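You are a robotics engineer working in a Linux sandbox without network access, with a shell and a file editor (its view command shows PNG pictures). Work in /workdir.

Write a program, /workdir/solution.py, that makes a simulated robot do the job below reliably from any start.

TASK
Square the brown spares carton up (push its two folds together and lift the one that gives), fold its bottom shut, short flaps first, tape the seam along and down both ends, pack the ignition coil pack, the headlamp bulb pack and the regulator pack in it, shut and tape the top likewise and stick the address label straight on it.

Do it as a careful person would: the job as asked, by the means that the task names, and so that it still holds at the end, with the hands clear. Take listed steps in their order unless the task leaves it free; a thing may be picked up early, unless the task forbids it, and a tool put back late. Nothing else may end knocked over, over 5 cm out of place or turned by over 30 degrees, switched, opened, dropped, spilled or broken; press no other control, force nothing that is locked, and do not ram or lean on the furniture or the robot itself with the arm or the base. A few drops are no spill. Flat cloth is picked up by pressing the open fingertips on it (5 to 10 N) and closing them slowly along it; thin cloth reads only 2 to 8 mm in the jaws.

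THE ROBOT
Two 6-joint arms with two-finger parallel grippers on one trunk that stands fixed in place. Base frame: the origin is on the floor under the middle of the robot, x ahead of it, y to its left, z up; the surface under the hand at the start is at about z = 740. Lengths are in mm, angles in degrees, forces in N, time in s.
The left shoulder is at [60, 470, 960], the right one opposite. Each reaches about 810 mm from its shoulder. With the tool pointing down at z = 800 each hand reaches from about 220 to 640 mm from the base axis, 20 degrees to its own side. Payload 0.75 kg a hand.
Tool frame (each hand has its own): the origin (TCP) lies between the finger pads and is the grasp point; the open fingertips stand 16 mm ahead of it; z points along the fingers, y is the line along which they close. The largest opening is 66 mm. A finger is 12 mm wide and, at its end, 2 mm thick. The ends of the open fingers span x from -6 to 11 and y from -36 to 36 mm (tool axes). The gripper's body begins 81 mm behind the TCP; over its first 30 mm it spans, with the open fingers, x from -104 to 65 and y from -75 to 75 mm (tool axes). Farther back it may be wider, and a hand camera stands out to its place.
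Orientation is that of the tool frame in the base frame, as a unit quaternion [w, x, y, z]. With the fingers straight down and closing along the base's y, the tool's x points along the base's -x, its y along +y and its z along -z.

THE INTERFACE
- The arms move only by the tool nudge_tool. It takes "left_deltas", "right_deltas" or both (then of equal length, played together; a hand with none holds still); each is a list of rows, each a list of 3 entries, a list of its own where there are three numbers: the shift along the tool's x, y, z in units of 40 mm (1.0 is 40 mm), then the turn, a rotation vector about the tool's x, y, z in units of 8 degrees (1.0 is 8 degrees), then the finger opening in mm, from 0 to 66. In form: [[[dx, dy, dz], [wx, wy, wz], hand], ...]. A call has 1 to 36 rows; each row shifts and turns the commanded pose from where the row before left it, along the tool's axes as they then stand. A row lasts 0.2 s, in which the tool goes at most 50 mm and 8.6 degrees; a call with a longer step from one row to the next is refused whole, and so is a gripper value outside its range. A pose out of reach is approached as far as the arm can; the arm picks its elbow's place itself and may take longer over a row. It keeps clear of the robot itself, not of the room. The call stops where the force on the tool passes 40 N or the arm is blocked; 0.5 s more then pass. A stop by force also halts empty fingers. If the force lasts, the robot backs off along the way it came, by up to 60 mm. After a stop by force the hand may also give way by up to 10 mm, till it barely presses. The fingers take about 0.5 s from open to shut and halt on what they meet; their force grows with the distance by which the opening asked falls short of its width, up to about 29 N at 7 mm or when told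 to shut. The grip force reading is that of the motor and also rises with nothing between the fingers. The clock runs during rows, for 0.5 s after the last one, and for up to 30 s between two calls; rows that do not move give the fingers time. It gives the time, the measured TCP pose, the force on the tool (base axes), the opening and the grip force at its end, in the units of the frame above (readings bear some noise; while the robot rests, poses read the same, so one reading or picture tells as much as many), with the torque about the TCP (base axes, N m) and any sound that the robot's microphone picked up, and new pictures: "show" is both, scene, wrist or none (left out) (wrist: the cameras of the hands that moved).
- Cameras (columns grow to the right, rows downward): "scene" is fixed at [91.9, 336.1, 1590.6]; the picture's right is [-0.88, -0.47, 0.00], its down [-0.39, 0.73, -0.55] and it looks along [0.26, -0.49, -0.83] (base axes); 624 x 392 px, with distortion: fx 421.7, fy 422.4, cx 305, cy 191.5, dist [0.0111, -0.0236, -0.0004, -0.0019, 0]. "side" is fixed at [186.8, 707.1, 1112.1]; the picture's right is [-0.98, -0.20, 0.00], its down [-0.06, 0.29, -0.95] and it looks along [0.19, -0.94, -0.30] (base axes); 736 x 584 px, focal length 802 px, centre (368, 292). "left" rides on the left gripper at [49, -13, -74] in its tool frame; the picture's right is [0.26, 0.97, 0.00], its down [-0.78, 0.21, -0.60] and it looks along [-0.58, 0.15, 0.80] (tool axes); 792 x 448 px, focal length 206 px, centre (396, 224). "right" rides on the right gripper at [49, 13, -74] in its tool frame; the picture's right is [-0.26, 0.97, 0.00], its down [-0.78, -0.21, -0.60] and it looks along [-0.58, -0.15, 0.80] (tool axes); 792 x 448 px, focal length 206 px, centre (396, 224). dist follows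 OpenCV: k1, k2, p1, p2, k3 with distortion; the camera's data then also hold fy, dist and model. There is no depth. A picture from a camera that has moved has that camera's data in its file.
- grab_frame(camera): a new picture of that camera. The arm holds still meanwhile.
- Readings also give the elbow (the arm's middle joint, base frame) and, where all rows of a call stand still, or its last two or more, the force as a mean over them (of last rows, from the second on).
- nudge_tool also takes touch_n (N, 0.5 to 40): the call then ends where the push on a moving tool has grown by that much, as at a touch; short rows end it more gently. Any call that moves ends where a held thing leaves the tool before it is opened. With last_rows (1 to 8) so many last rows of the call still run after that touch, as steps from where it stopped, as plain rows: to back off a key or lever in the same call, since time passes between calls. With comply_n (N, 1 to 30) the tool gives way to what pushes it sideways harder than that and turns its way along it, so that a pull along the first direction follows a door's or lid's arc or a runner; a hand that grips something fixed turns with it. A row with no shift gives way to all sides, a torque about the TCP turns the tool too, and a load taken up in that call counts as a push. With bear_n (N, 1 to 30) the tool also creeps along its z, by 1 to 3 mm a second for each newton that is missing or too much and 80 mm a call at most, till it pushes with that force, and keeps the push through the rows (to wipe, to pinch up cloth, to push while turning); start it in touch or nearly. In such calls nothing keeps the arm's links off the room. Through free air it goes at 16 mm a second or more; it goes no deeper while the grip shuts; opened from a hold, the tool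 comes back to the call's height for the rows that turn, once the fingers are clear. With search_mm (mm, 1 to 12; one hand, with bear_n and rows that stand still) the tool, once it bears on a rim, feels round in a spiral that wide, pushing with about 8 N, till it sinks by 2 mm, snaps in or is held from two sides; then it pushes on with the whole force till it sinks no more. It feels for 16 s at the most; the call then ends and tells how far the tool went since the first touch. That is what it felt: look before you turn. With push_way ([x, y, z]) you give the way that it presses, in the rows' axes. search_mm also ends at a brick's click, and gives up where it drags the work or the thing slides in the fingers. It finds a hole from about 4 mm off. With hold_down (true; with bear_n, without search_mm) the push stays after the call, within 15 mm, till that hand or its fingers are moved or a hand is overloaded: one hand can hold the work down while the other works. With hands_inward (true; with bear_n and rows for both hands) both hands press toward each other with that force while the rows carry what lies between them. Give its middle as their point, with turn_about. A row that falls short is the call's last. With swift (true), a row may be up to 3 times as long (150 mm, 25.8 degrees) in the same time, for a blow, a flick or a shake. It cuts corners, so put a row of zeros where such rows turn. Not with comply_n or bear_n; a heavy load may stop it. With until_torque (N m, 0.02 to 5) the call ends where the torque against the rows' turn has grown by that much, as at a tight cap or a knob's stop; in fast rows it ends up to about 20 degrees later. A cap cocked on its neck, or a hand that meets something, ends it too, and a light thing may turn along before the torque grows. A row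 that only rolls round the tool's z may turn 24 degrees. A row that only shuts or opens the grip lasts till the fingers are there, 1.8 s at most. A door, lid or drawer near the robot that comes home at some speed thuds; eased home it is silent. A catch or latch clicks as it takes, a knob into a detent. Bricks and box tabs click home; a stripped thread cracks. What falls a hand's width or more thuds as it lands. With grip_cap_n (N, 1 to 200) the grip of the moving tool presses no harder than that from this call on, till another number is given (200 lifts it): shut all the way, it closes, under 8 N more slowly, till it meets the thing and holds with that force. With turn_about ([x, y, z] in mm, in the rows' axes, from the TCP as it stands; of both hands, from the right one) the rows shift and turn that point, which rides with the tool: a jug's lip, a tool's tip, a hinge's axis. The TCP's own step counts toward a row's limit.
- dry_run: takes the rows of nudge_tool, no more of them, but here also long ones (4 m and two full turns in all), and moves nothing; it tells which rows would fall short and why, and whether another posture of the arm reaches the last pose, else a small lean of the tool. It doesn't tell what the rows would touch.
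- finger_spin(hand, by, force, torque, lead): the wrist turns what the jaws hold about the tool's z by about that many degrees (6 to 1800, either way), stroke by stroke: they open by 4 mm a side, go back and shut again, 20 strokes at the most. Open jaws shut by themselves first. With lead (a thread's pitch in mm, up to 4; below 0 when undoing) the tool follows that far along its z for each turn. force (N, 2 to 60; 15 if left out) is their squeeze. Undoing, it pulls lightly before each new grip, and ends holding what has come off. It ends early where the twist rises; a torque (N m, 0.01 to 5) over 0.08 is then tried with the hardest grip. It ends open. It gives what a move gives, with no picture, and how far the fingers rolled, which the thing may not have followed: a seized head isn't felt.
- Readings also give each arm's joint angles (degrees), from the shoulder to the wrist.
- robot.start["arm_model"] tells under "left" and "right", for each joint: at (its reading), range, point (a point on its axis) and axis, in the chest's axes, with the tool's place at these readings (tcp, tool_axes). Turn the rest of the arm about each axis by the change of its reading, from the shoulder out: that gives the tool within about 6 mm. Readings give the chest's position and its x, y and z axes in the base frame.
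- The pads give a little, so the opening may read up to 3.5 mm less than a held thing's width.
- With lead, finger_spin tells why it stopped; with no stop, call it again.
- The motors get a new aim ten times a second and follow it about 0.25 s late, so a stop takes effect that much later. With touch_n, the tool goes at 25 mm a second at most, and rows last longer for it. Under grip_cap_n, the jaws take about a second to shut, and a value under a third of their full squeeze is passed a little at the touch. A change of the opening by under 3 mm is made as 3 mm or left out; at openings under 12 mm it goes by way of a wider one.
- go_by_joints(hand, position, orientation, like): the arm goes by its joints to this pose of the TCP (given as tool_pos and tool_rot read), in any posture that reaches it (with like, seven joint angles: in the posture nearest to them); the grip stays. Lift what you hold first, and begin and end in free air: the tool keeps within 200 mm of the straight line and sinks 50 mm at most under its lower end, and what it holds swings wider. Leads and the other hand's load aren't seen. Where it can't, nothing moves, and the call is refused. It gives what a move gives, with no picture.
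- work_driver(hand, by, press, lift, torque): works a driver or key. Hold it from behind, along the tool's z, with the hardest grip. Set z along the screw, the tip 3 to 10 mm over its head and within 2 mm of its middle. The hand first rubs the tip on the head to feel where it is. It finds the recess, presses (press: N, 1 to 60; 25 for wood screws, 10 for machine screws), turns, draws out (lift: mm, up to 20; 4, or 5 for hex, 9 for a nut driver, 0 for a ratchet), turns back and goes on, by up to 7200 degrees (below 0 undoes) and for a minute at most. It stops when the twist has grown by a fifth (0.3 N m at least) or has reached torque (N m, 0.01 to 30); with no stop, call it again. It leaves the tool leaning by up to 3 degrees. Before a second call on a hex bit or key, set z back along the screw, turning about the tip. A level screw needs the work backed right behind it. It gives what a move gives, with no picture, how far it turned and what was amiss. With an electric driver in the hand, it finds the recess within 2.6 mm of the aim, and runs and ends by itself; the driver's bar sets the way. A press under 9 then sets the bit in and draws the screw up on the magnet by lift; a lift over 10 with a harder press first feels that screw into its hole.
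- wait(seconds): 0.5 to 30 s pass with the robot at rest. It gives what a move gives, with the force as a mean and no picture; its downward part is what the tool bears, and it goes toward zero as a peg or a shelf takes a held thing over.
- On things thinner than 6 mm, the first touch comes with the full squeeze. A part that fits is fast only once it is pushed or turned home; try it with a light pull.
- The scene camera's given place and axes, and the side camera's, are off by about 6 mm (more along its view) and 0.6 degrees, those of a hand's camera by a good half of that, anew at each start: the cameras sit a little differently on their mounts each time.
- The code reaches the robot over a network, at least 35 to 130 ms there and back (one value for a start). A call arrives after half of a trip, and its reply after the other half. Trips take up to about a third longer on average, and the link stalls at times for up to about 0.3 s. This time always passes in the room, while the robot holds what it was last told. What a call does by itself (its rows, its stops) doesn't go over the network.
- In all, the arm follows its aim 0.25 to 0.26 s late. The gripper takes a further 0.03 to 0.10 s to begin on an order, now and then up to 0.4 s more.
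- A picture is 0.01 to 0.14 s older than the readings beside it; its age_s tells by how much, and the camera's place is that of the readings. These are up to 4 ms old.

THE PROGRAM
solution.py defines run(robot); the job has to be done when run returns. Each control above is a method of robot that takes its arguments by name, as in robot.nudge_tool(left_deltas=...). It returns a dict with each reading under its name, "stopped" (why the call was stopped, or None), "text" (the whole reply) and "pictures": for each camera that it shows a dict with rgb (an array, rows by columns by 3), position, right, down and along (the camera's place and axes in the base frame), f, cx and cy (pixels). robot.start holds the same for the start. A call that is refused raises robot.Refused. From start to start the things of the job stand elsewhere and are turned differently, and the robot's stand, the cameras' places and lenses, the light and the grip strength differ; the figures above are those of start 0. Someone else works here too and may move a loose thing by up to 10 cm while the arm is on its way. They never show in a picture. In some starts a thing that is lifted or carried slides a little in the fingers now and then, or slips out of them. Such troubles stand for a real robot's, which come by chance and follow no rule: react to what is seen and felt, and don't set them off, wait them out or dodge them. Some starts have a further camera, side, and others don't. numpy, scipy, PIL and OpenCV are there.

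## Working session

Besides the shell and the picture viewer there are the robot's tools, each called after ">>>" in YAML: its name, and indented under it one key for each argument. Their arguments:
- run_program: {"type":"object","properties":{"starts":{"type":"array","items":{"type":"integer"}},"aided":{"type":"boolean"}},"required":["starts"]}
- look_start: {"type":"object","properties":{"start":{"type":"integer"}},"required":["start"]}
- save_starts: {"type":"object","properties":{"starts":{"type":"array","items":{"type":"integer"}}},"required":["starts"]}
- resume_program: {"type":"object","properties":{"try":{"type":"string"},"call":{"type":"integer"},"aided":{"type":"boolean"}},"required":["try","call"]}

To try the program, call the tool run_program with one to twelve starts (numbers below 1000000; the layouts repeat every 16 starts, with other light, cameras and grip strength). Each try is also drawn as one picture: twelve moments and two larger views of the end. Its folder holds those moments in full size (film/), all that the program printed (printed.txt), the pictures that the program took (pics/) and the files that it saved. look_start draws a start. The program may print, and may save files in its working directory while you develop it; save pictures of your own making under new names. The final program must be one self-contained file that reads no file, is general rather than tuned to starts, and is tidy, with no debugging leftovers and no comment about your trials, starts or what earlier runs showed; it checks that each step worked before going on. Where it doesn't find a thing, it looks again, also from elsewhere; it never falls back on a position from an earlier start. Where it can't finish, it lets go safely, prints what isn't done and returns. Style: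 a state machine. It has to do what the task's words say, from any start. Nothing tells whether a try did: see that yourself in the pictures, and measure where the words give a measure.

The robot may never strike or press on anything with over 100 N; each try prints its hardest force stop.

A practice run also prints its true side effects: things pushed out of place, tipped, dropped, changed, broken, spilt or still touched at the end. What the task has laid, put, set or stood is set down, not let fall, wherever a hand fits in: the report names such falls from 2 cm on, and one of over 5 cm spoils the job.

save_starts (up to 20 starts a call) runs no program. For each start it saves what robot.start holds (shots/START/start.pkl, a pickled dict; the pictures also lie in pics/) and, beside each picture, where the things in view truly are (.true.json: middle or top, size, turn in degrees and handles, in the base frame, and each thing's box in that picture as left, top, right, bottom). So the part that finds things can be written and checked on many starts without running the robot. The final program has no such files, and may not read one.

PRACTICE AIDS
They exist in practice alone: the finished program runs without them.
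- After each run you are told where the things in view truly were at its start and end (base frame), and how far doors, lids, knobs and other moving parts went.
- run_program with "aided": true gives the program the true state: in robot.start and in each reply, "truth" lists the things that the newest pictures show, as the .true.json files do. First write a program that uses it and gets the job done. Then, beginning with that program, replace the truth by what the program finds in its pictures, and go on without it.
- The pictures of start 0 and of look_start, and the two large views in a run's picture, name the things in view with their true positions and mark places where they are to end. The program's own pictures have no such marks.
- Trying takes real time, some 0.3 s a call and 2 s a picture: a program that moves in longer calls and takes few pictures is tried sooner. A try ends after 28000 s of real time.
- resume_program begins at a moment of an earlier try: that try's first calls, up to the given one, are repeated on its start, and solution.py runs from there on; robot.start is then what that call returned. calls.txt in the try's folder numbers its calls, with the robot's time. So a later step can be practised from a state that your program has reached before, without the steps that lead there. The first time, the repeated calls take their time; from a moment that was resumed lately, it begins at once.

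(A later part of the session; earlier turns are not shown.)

```bash
cd /workdir; cat src/see.py src/devlog.py; cat pdev.py; cat b.sh last.sh
```

```text
TABLE=740.
CARD,BLUE,YELLOW,GREEN,WHITE,GREY,RED,TAPE=range(8)
CORNERS=np.array([[a,b,c] for a in(-1,1) for b in(-1,1) for c in(-1,1)],float)
RIMS=[(i,j) for i in range(8) for j in range(i) if np.abs(CORNERS[i]-CORNERS[j]).sum()==2]
def turn(axis,deg): return rv(unit(axis)*deg)
class Shape:
    """A set of boxes: middles, axes, half sizes and materials."""
    def __init__(s,boxes):
        s.boxes=list(boxes); s.C,s.R,s.H,s.kind=(np.array([b[i] for b in s.boxes]) for i in range(4))
    def __add__(s,o): return Shape(s.boxes+o.boxes)
    def placed(s,p,R): return Shape((p+R@c,R@r,h,k) for c,r,h,k in s.boxes)
    def points(s,box,local): return s.C[box]+np.einsum('nij,nj->ni',s.R[box],local*s.H[box])
    def cast(s,eye,rays):
        """Distance, box and face normal of what each ray meets first (box -1: nothing)."""
        o=np.einsum('bi,bij->bj',eye-s.C,s.R); d=np.einsum('ni,bij->nbj',rays,s.R); d=np.where(np.abs(d)<1e-9,1e-9,d)
        a=(-o-np.sign(d)*s.H)/d; near=a.max(2); far=((-o+np.sign(d)*s.H)/d).min(2)
        near=np.where((near<far)&(near>0),near,np.inf); box=near.argmin(1); n=np.arange(len(rays)); face=a[n,box].argmax(1)
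        return near[n,box],np.where(np.isfinite(near[n,box]),box,-1),-s.R[box,:,face]*np.sign(d[n,box,face])[:,None]
def carton(wall=90,top=(0,0,0,0),bottom=(0,0,0,0)):
    """In its own axes (length, width, toward the top); flaps in the order front, back, left, right."""
    c,s=np.cos(np.radians(wall)),np.sin(np.radians(wall)); d,n=V(c,s,0),V(s,-c,0); out=[]
    for i,(mid,along,inward) in enumerate(((-75*d,X,Y),(75*d,X,-Y),(-110*X,d,n),(110*X,d,-n))):
        half,high,flap,slot=(110,50.5,75,SLOT[0]) if i<2 else (75,47,70,SLOT[1]); mid=mid-1.75*inward
        out.append((mid,np.column_stack([along,inward,Z]),V(half,1.75,high),CARD))
        for up,a in((Z,np.radians(top[i])),(-Z,np.radians(bottom[i]))):
            way=up*np.cos(a)+inward*np.sin(a)
            out.append((mid+up*high+way*flap/2,np.column_stack([along,np.cross(way,along),way]),V(half-slot,1.75,flap/2),CARD))
    return Shape(out)
SLOT=[0,2]
PACKS={BLUE:V(125,45,42),YELLOW:V(85,45,45),GREEN:V(80,50,36)}
def block(size,kind): return Shape([(Z*size[2]/2,np.eye(3),V(*size)/2,kind)])
def disc(at,radius,half,kind,n=8):
    return Shape((V(*at),rz(np.pi*i/n),V(radius,radius*np.tan(np.pi/2/n),half),kind) for i in range(n))
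ROLLER=V(102.5,-58,0); HANDLE=V(-125,-26.4,0)
GUN=(disc((0,0,0),52.6,24,TAPE)+disc((0,0,2),35.8,23,RED)+disc(ROLLER,12.8,24,TAPE,4)
     +Shape([(HANDLE,np.eye(3),V(64,10,14.3),RED),(V(69.2,-20.3,0),rz(np.radians(-63.5)),V(49,.4,24),TAPE)]))
LABEL=block((114,76,.4),WHITE)
def lookup(image,uv):
    uv=np.asarray(uv,np.float32)-.5; flat=uv.reshape(-1,2); pad=-len(flat)%500
    flat=np.vstack([flat,np.zeros((pad,2),np.float32)]).reshape(-1,500,2)
    out=cv2.remap(image,flat,None,cv2.INTER_LINEAR,borderMode=cv2.BORDER_CONSTANT,borderValue=np.nan)
    return out.ravel()[:out.size-pad].reshape(uv.shape[:-1])
class View:
    """One picture, with the camera's place and a map for each material."""
    def __init__(s,pic,p=None,R=None,wood=None):
        u,_,w=np.linalg.svd(np.column_stack([pic['right'],pic['down'],pic['along']]))
        s.p=np.array(pic['position'],float) if p is None else p; s.R=u@w if R is None else R
        s.f=V(pic['f'],pic.get('fy',pic['f'])); s.c=V(pic['cx'],pic['cy']); s.dist=np.array(pic.get('dist',np.zeros(5)),float)
        s.rgb=pic['rgb']; soft=cv2.GaussianBlur(s.rgb.astype(np.float32),(0,0),.8); r,g,b=np.log(soft+8).transpose(2,0,1)
        s.light=(r+g+b)/3; s.warm=r-b; s.green=g-(r+b)/2; s.size=V(*r.shape[::-1])
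        P=np.stack(np.meshgrid(np.arange(270,640,6.),np.arange(-640,380,6.),[TABLE]),-1).reshape(-1,3); uv=s.project(P)
        light,warm,green=(lookup(m,uv) for m in(s.light,cv2.GaussianBlur(s.warm,(0,0),2),s.green))
        lit=light>np.nanpercentile(light,80)-.6; mid=np.percentile(warm[lit],60); lit&=(warm>mid-.2)&(warm<mid+.1)
        s.wood=np.percentile(warm[lit],35) if wood is None else wood; w=s.warm-s.wood; g=s.green-np.median(green[lit])
        ramp=lambda x,a,b:np.clip((x-a)/(b-a),0,1).astype(np.float32); plain=ramp(-w,.08,.3)
        s.pure={CARD:ramp(w,.03,.12)*ramp(-w,-.45,-.3),BLUE:ramp(-w,.8,1.3),YELLOW:ramp(w,.3,.9)*ramp(g,.1,.3),GREEN:ramp(g,.15,.35)*ramp(-w,.2,.5),
                RED:ramp(-g,.1,.5)*ramp(w,.1,.4),TAPE:ramp(w,.2,.7)*ramp(-g,-.45,-.3),WHITE:ramp(-w,.08,.22)*ramp(s.light-np.median(light[lit]),-.35,.05)}
        s.maps={**s.pure,CARD:ramp(w,-.03,.2)*1.3*(1-.7*ramp(w,.5,.75))}
        for k in PACKS: s.maps[k]=np.maximum(s.pure[k],np.maximum(plain,ramp(w,.3,.6))*np.clip(cv2.GaussianBlur(s.pure[k],(0,0),5)*6,0,.9))
        s.dark=cv2.dilate(((s.light<4.3)&(w<-.2)&(w>-.75)&(g<.15)).astype(np.float32),np.ones((3,3)))
        s.blurs={}
    def blurred(s,kind,sigma):
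        if (kind,sigma) not in s.blurs: s.blurs[kind,sigma]=cv2.GaussianBlur(s.maps[kind],(0,0),sigma)
        return s.blurs[kind,sigma]
    def project(s,P,p=None,R=None):
        Q=(P-(s.p if p is None else p))@(s.R if R is None else R); z=np.maximum(Q[...,2],5); x,y=Q[...,0]/z,Q[...,1]/z
        if s.dist.any():
            k1,k2,p1,p2,k3=s.dist; r=np.minimum(x*x+y*y,1.2); k=1+r*(k1+r*(k2+r*k3))
            x,y=x*k+2*p1*x*y+p2*(r+2*x*x),y*k+p1*(r+2*y*y)+2*p2*x*y
        return np.stack([x,y],-1)*s.f+s.c
    def rays(s,uv):
        K=np.array([[s.f[0],0,s.c[0]],[0,s.f[1],s.c[1]],[0,0,1]]); xy=cv2.undistortPoints(np.asarray(uv,float).reshape(-1,1,2),K,s.dist)[:,0]
        d=np.c_[xy,np.ones(len(xy))]@s.R.T; return d/np.linalg.norm(d,axis=1)[:,None]
    def onto(s,uv,z):
        d=s.rays(uv); return s.p+d*((z-s.p[2])/d[:,2])[:,None]
    def outline(s,shape,spacing=5):
        """Points on the edges that the picture should show; normals point out of the material."""
        box,local,step=[],[],[]
        for b in range(len(shape.C)):
            uv=s.project(shape.points(np.full(8,b),CORNERS))
            for i,j in RIMS:
                n=min(int(np.linalg.norm(uv[i]-uv[j])/spacing),40); t=(np.arange(n)[:,None]+.5)/max(n,1)
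                box+=[b]*n; local+=list(CORNERS[i]*(1-t)+CORNERS[j]*t); step+=[(CORNERS[j]-CORNERS[i])*.002]*n
        box,local,step=np.array(box,int),np.reshape(local,(-1,3)),np.reshape(step,(-1,3)); P=shape.points(box,local); uv=s.project(P)
        keep=((uv>4)&(uv<s.size-4)).all(1)&((P-s.p)@s.R[:,2]>30)
        if not keep.any(): return None
        box,local,step,P,uv=box[keep],local[keep],step[keep],P[keep],uv[keep]
        t=s.project(shape.points(box,local+step))-uv; n=t[:,::-1]*[1,-1]/np.linalg.norm(t,axis=1)[:,None]
        far=np.linalg.norm(P-s.p,axis=1); seen=shape.cast(s.p,(P-s.p)/far[:,None])[0]>far-1
        hit={k:shape.cast(s.p,s.rays(uv+n*k)) for k in(-2.5,-.15,.15,2.5)}
        mine={k:(h[1]>=0)&(shape.kind[h[1]]==shape.kind[box]) for k,h in hit.items()}
        rim=(mine[-.15]!=mine[.15])&(mine[-2.5]==mine[-.15])&(mine[2.5]==mine[.15])
        a,b=hit[-2.5],hit[2.5]; crease=mine[-2.5]&mine[2.5]&mine[.15]&mine[-.15]&((a[2]*b[2]).sum(1)<.75)
        n[mine[.15]&rim]*=-1; keep=seen&(rim|crease)
        return dict(box=box[keep],local=local[keep],uv=uv[keep],n=n[keep],rim=rim[keep],kind=shape.kind[box[keep]])
    def find(s,o,reach):
        """Where each of those points lies in the picture, and how clear its edge is."""
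        k=np.arange(-reach-1,reach+1.1,.5); t=o['n'][:,::-1]*[1,-1]
        uv=o['uv'][:,None,None]+o['n'][:,None,None]*k[:,None,None]+t[:,None,None]*np.arange(-2,3)[:,None]
        slope=lambda m,i:(lambda v:v[:,:-4]-v[:,4:])(lookup(m,uv[i]).mean(2)); r=np.zeros((len(t),len(k)-4))
        for kind in set(o['kind']):
            i=(o['kind']==kind)&o['rim']
            if i.any(): r[i]=np.maximum(slope(s.maps[kind],i),0)+np.clip(-slope(s.light,i),0,1)*.8
        i=~o['rim']
        if i.any(): r[i]=np.minimum(np.abs(slope(s.light,i))*2.5,2)*.6
        k=k[2:-2]; r=np.nan_to_num(r); j=np.clip((r*np.exp(-.5*(k/reach)**2)).argmax(1),1,len(k)-2); n=np.arange(len(t))
        j=np.clip(j+np.stack([r[n,j-1],r[n,j],r[n,j+1]]).argmax(0)-1,1,len(k)-2)
        a,b,c=r[n,j-1],r[n,j],r[n,j+1]; at=k[j]+np.clip(.25*(a-c)/np.minimum(a-2*b+c,-1e-6),-.5,.5)
        uv=o['uv']+o['n']*at[:,None]; clear=np.clip((b-.15)/.3,0,1)*((b>=a)&(b>=c))
        hidden=np.nan_to_num(lookup(s.dark,uv-o['n']*3)+lookup(s.dark,uv+o['n']*3),nan=1)>.3
        o['open']=~hidden; return uv,clear*~hidden
def solve(misfit,x,spread,mean=None,soft=.7):
    """Robust Gauss-Newton; misfit gives weights and pixel distances, spread is the prior's width."""
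    x=np.array(x,float); mean=x.copy() if mean is None else mean; w,r0=misfit(x); P=np.diag(1/np.square(spread))
    J=np.column_stack([(misfit(x+d)[1]-r0)/d.sum() for d in np.diag(spread)*1e-3]); d=np.zeros(len(x))
    for k in(4,2,1.4,1,1,1):
        u=w/(1+((r0+J@d)/(soft*k))**2); H=J.T@(J*u[:,None])+P; d=-np.linalg.solve(H,J.T@(u*r0)+P@(x-mean))
    return x+d,H,r0+J@d
def measure(view,shape,reach):
    o=view.outline(shape)
    if o is not None and len(o['uv']): o['at'],o['clear']=view.find(o,reach); return o
def offsets(view,o,shape,*camera): return ((view.project(shape.points(o['box'],o['local']),*camera)-o['at'])*o['n']).sum(1)
def fit(views,make,x,spread,reaches=(6,4,3),mean=None):
    """Settle a model's parameters on the edges; gives them, their uncertainty and the share of edges that agree."""
    mean=np.array(x if mean is None else mean,float)
    for reach in reaches:
        shape=make(x); found=[(v,o) for v in views if (o:=measure(v,shape,reach))]
        if not found: return x,V(*spread),0.
        w=np.concatenate([o['clear'] for v,o in found])
        x,H,r=solve(lambda x:(w*.5,(lambda m:np.concatenate([offsets(v,o,m) for v,o in found]))(make(x))),x,V(*spread),mean,max(.7,reach/4))
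    return x,np.sqrt(np.diag(np.linalg.inv(H))),(w*(np.abs(r)<1.6)).sum()/max(sum(o['open'].sum() for v,o in found),len(w)*.4)
def contrast(view,shape,o,uv,margin):
    """How much more of the material lies just inside the outline than just outside, for each set of pixels."""
    total=0
    for kind in set(o['kind'][o['rim']]):
        i=o['rim']&(o['kind']==kind); m=view.blurred(kind,margin/2); n=o['n'][i]*margin
        total=total+np.nan_to_num(lookup(m,uv[:,i]-n)-lookup(m,uv[:,i]+n)).sum(1)
    return total+np.zeros(len(uv))
def search(view,make,x,span,step,swing,turn_step):
    """Try places and turns around x (whose first entries are x, y and yaw) and give the best."""
    g=np.arange(-(span//step),span//step+1)*step; shifts=np.stack(np.meshgrid(g,g,[0.]),-1).reshape(-1,3); best=(-1e9,x)
    for yaw in np.arange(-(swing//turn_step),swing//turn_step+1)*turn_step:
        y=np.array(x,float); y[2]+=yaw; shape=make(y); o=view.outline(shape,7)
        if o is None or not o['rim'].any(): continue
        P=shape.points(o['box'],o['local']); margin=np.clip(step*view.f[0]/np.linalg.norm(P.mean(0)-view.p),2.5,8)
        score=contrast(view,shape,o,view.project(P+shifts[:,None]),round(margin))/len(P)**.5; i=score.argmax(); y[:2]+=shifts[i,:2]
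        if score[i]>best[0]: best=(score[i],y)
    return best[1]
def upright(shape,z): return lambda x:shape.placed(V(x[0],x[1],z),rz(np.radians(x[2])))
FLAT=carton(2).placed(V(0,0,6.1),np.column_stack([X,Z,-Y]))
THINGS={'flat':upright(FLAT,TABLE),'gun':upright(GUN,TABLE+29),'label':upright(LABEL,TABLE+75),**{k:upright(block(v,k),TABLE+9) for k,v in PACKS.items()}}
def patch(view,kind,size,z,area):
    """Middles of the places on the level z where a patch of that size best shows the material."""
    xs,ys=np.arange(area[0],area[1],3.),np.arange(area[2],area[3],3.); P=np.stack(np.meshgrid(xs,ys,[z]),-1)[:,:,0]
    m=np.nan_to_num(lookup(view.pure[kind],view.project(P))); m=cv2.GaussianBlur(m,(0,0),size/9)-cv2.GaussianBlur(m,(0,0),size/3)
    return P[np.unravel_index(m.argmax(),m.shape)]
def spot(view,name,near=None):
    """Find a thing that lies on the table: x, y, yaw and the share of its edges that agree."""
    make=THINGS[name]; area=(230,720,-760,420) if near is None else (near[0]-150,near[0]+150,near[1]-150,near[1]+150)
    if name=='flat':
        x=search(view,make,V(*patch(view,CARD,250,TABLE+8,(300,600,-450,50))[:2],-90),120,12,45,5); x=search(view,make,x,16,4,5,2.5)
    elif name=='gun':
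        x=search(view,make,V(*patch(view,RED,70,TABLE+54,area)[:2],0),150,10,60,6); x=search(view,make,x,12,4,6,3)
    elif name=='label':
        x=search(view,make,V(*patch(view,WHITE,90,TABLE+75,(420,680,20,320))[:2],0),36,4,60,5)
    else:
        x=search(view,make,V(*patch(view,name,60,TABLE+40,(250,560,-200,400) if near is None else area)[:2],0),32,4,90,7.5)
    x,_,share=fit([view],make,x,(8,8,6),(5,3,3)); return x,share
def nearest_turn(M): u,_,w=np.linalg.svd(M); return u@w
TIP_CORNERS=np.array([[8,-33.7,16],[8,33.7,16]])
class Rig:
    """What is known of the cameras' mounts and the joints' zeros: the scene camera, then for each arm six joints and its camera."""
    SPREAD=np.r_[[7]*3,[.6]*3,np.tile([1,1,1,3,1.5,2,3.5,2.5,4.5,.35,.35,.35],2)]
    def __init__(s): s.fix=np.zeros(30); s.wood={}
    def zeros(s,hand,fix=None): return (s.fix if fix is None else fix)[6 if hand=='left' else 18:][:12]
    def mount(s,hand,fix=None):
        a=s.zeros(hand,fix); return CAMP[hand]+a[6:9],nearest_turn(CAMA[hand])@rv(a[9:])
    def camera(s,name,base,fix=None):
        if name=='scene': a=s.fix if fix is None else fix; return base[0]+a[:3],base[1]@rv(a[3:6])
        p,R=fk(name,base+s.zeros(name,fix)[:6]); c,C=s.mount(name,fix); return p+R@c,R@C
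    def view(s,name,pic,joints=None):
        base=joints if name!='scene' else (V(*pic['position']),nearest_turn(np.column_stack([pic['right'],pic['down'],pic['along']])))
        v=View(pic,*s.camera(name,base),s.wood.get(name)); v.name,v.base=name,base; return v
    def fingertips(s,hand,views):
        """The two fingertips' corners in a hand's pictures: the fingers alone are dark in all of them."""
        bright=np.max([v.rgb.mean(2).astype(np.float32) for v in views],0); out=[]
        for side,guess in zip((-1,1),views[0].project(TIP_CORNERS,*s.mount(hand))):
            x,y=(guess-32).astype(int); w=cv2.resize(bright[y:y+64,x:x+64],None,fx=4,fy=4,interpolation=cv2.INTER_CUBIC)
            part=cv2.connectedComponents((w<np.mean(np.percentile(w,(8,80)))).astype(np.uint8))[1]; root=part[150:,0 if side<0 else -1]
            if not root.any(): return None
            xy=np.argwhere(part==np.bincount(root[root>0]).argmax())[:,::-1]; k=xy@V(-side*.7,-1)
            out.append((xy[k>k.max()-1.5].mean(0)+.5)/4+[x,y])
        return np.array(out)
    def aim(s,view,shape):
        """Turn one hand picture's camera onto the things; true if enough of their edges agree."""
        o=view.outline(shape,8)
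        if o is None or o['rim'].sum()<15: return False
        g=np.arange(-9,9.1,1.2); turns=np.stack(np.meshgrid(g,g,g),-1).reshape(-1,3); p,R=view.p,view.R
        Q=(shape.points(o['box'],o['local'])-p)@R@Rot.from_rotvec(turns,degrees=True).as_matrix()
        x=np.r_[0,0,0,turns[contrast(view,shape,o,view.project(Q,O,np.eye(3)),5).argmax()]]
        for reach in(11,8,5,3):
            view.p,view.R=p+x[:3],R@rv(x[3:]); o=measure(view,shape,reach)
            if o is None: return False
            x,_,r=solve(lambda x:(o['clear'],offsets(view,o,shape,p+x[:3],R@rv(x[3:]))),x,V(10,10,10,4,4,4),np.zeros(6),max(.7,reach/4))
        view.p,view.R=p+x[:3],R@rv(x[3:]); return (o['clear']*(np.abs(r)<1.6)).sum()>max(25,.4*o['open'].sum())
    def calibrate(s,views,places):
        """Fit cameras, joint zeros and the things' places to all pictures at once."""
        names=list(places); tips={}
        def shape(x): return sum((THINGS[n](x[30+3*i:]) for i,n in enumerate(names[1:],1)),THINGS[names[0]](x[30:]))
        x=np.r_[s.fix,np.ravel([places[n] for n in names])]; mean=np.r_[np.zeros(30),x[30:]]; spread=np.r_[s.SPREAD,np.tile([25,25,5],len(names))]
        for hand in SIDE:
            own=[v for v in views if v.name==hand]
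            if own and (t:=s.fingertips(hand,own)) is not None: tips[hand]=(own[0],t)
        used=[v for v in views if v.name=='scene' or s.aim(v,shape(x))]
        for turn,reach in enumerate((3,6,4,3,3)):
            found=[(v,o) for v in used if (o:=measure(v,shape(x),reach))]
            w=np.concatenate([o['clear']*(.5 if v.name=='scene' else .2) for v,o in found]+[np.ones(4)]*len(tips))
            def misfit(x):
                m=shape(x)
                return w,np.concatenate([offsets(v,o,m,*s.camera(v.name,v.base,x)) for v,o in found]+[(v.project(TIP_CORNERS,*s.mount(h,x))-t).ravel() for h,(v,t) in tips.items()])
            for soft in((8,2) if turn==0 else(max(.8,reach/4),)): x,H,r=solve(misfit,x,spread,mean,soft)
            s.fix=x[:30]; used=views
            for v in views: v.p,v.R=s.camera(v.name,v.base)
        shares=[]
        for v,o in found: shares.append((v.name,(o['clear']*(np.abs(r[:len(o['uv'])])<1.6)).sum()/max(o['open'].sum(),30))); r=r[len(o['uv']):]
        s.H=H; s.left=r
        return {n:x[30+3*i:33+3*i] for i,n in enumerate(names)},shares
_LOG=open('log.txt','w') if os.path.basename(os.getcwd())!='workdir' else None
_print=print
def print(*a): _print(*a,file=_LOG,flush=True)
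exec(open('/workdir/src/head.py').read()+open('/workdir/src/kin.py').read()+open('/workdir/src/see.py').read()+open('/workdir/src/arms.py').read()+open('/workdir/exp/tr.py').read())
import json,glob
NAME={'ignition coil pack':BLUE,'headlamp bulb pack':YELLOW,'regulator pack':GREEN}
def load(f): return pickle.load(open(f,'rb'))
def truth(*ds): return {t['name'].replace('brown spares ',''):t for d in ds for t in d['truth']}
def tcarton(T):
    c,B,th=truthbox(T); a=lambda e:[T.get(f'carton {k} {e} flap',{}).get('now',0) for k in('front','back','left','right')]
    if th<5:
        u=rz(np.radians(T['carton']['yaw']))@X
        if 'carton back wall' in T: u=unit((V(*T['carton back wall']['centre'])-T['carton']['centre'])*[1,1,0]+u*100)
        c=V(*T['carton']['centre'][:2],746.1)+u*75; B=np.column_stack([u,Z,np.cross(u,Z)])
    return carton(th,a('top'),a('bottom')).placed(c,B)
def tpacks(T):
    o=None
    for n,k in NAME.items():
        if n in T:
            t=T[n]; b=block(PACKS[k],k).placed(V(*t['centre'][:2],t['foot_top_z'][0]),rz(np.radians(t['yaw']+(90 if t['size'][0]<t['size'][1] else 0)))); o=b if o is None else o+b
    return o
def draw(v,o,found=None,k=2,box=None):
    im=cv2.resize(v.rgb[:,:,::-1].copy(),None,fx=k,fy=k,interpolation=cv2.INTER_CUBIC)
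    for i,u in enumerate(o['uv']):
        cv2.circle(im,tuple(int(x) for x in u*k),1,(255,0,255) if o['rim'][i] else (255,255,0),-1)
        if found is not None and found[1][i]>.3: cv2.circle(im,tuple(int(x) for x in found[0][i]*k),1,(0,255,0),-1)
    if box: a=(o['uv'].min(0)-15).clip(0)*k; im=im[int(a[1]):int(a[1])+box[1],int(a[0]):int(a[0])+box[0]]
    return im
def show(ims,nc=2,s=1):
    h=max(i.shape[0] for i in ims); w=max(i.shape[1] for i in ims); M=np.zeros(((len(ims)+nc-1)//nc*h,nc*w,3),np.uint8)
    for k,i in enumerate(ims): M[k//nc*h:k//nc*h+i.shape[0],k%nc*w:k%nc*w+i.shape[1]]=i
    cv2.imwrite('/workdir/v/m.png',M if s==1 else cv2.resize(M,None,fx=s,fy=s,interpolation=cv2.INTER_AREA))
def campose(v,S,ang=7,spread=(10,10,10,4,4,4)):
    o=v.outline(S,8); P=S.points(o['box'],o['local']); i=o['rim']; best=(-9,None)
    g=np.arange(-ang,ang+.1,1.); G=np.stack(np.meshgrid(g,g,g),-1).reshape(-1,3); Rs=Rot.from_rotvec(G,degrees=True).as_matrix()
    uv=np.array([v.project(P[i],R=v.R@r) for r in Rs]); sc=0
    for k in set(o['kind']):
        j=o['kind'][i]==k
        if j.any():
            m=cv2.GaussianBlur(v.maps[k],(0,0),2); sc=sc+np.nan_to_num(lookup(m,uv[:,j]-o['n'][i][j]*4)-lookup(m,uv[:,j]+o['n'][i][j]*4)).sum(1)
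    p0,R0=v.p,v.R; x=np.r_[0,0,0,G[sc.argmax()]]
    for reach in(10,7,5,3,3):
        v.p,v.R=p0+x[:3],R0@rv(x[3:]); o=v.outline(S); uv,w=v.find(o,reach); P=S.points(o['box'],o['local'])
        x,H,r=solve(lambda x:(w,((v.project(P,p0+x[:3],R0@rv(x[3:]))-uv)*o['n']).sum(1)),x,V(*spread),np.zeros(6),max(.7,reach/4))
    v.p,v.R=p0+x[:3],R0@rv(x[3:]); return x,H,(w*(np.abs(r)<1.5)).sum(),len(w),o,(uv,w)
#!/bin/bash
cd /workdir; cat src/head.py src/devlog.py src/kin.py src/arms0.py "$@" > solution.py; python3 -m py_compile solution.py
#!/bin/bash
d=$(ls -d /workdir/runs/* | tail -1); echo $d; cut -c1-200 $d/log.txt | tail -n +${1:-1}; tail -5 $d/printed.txt
```

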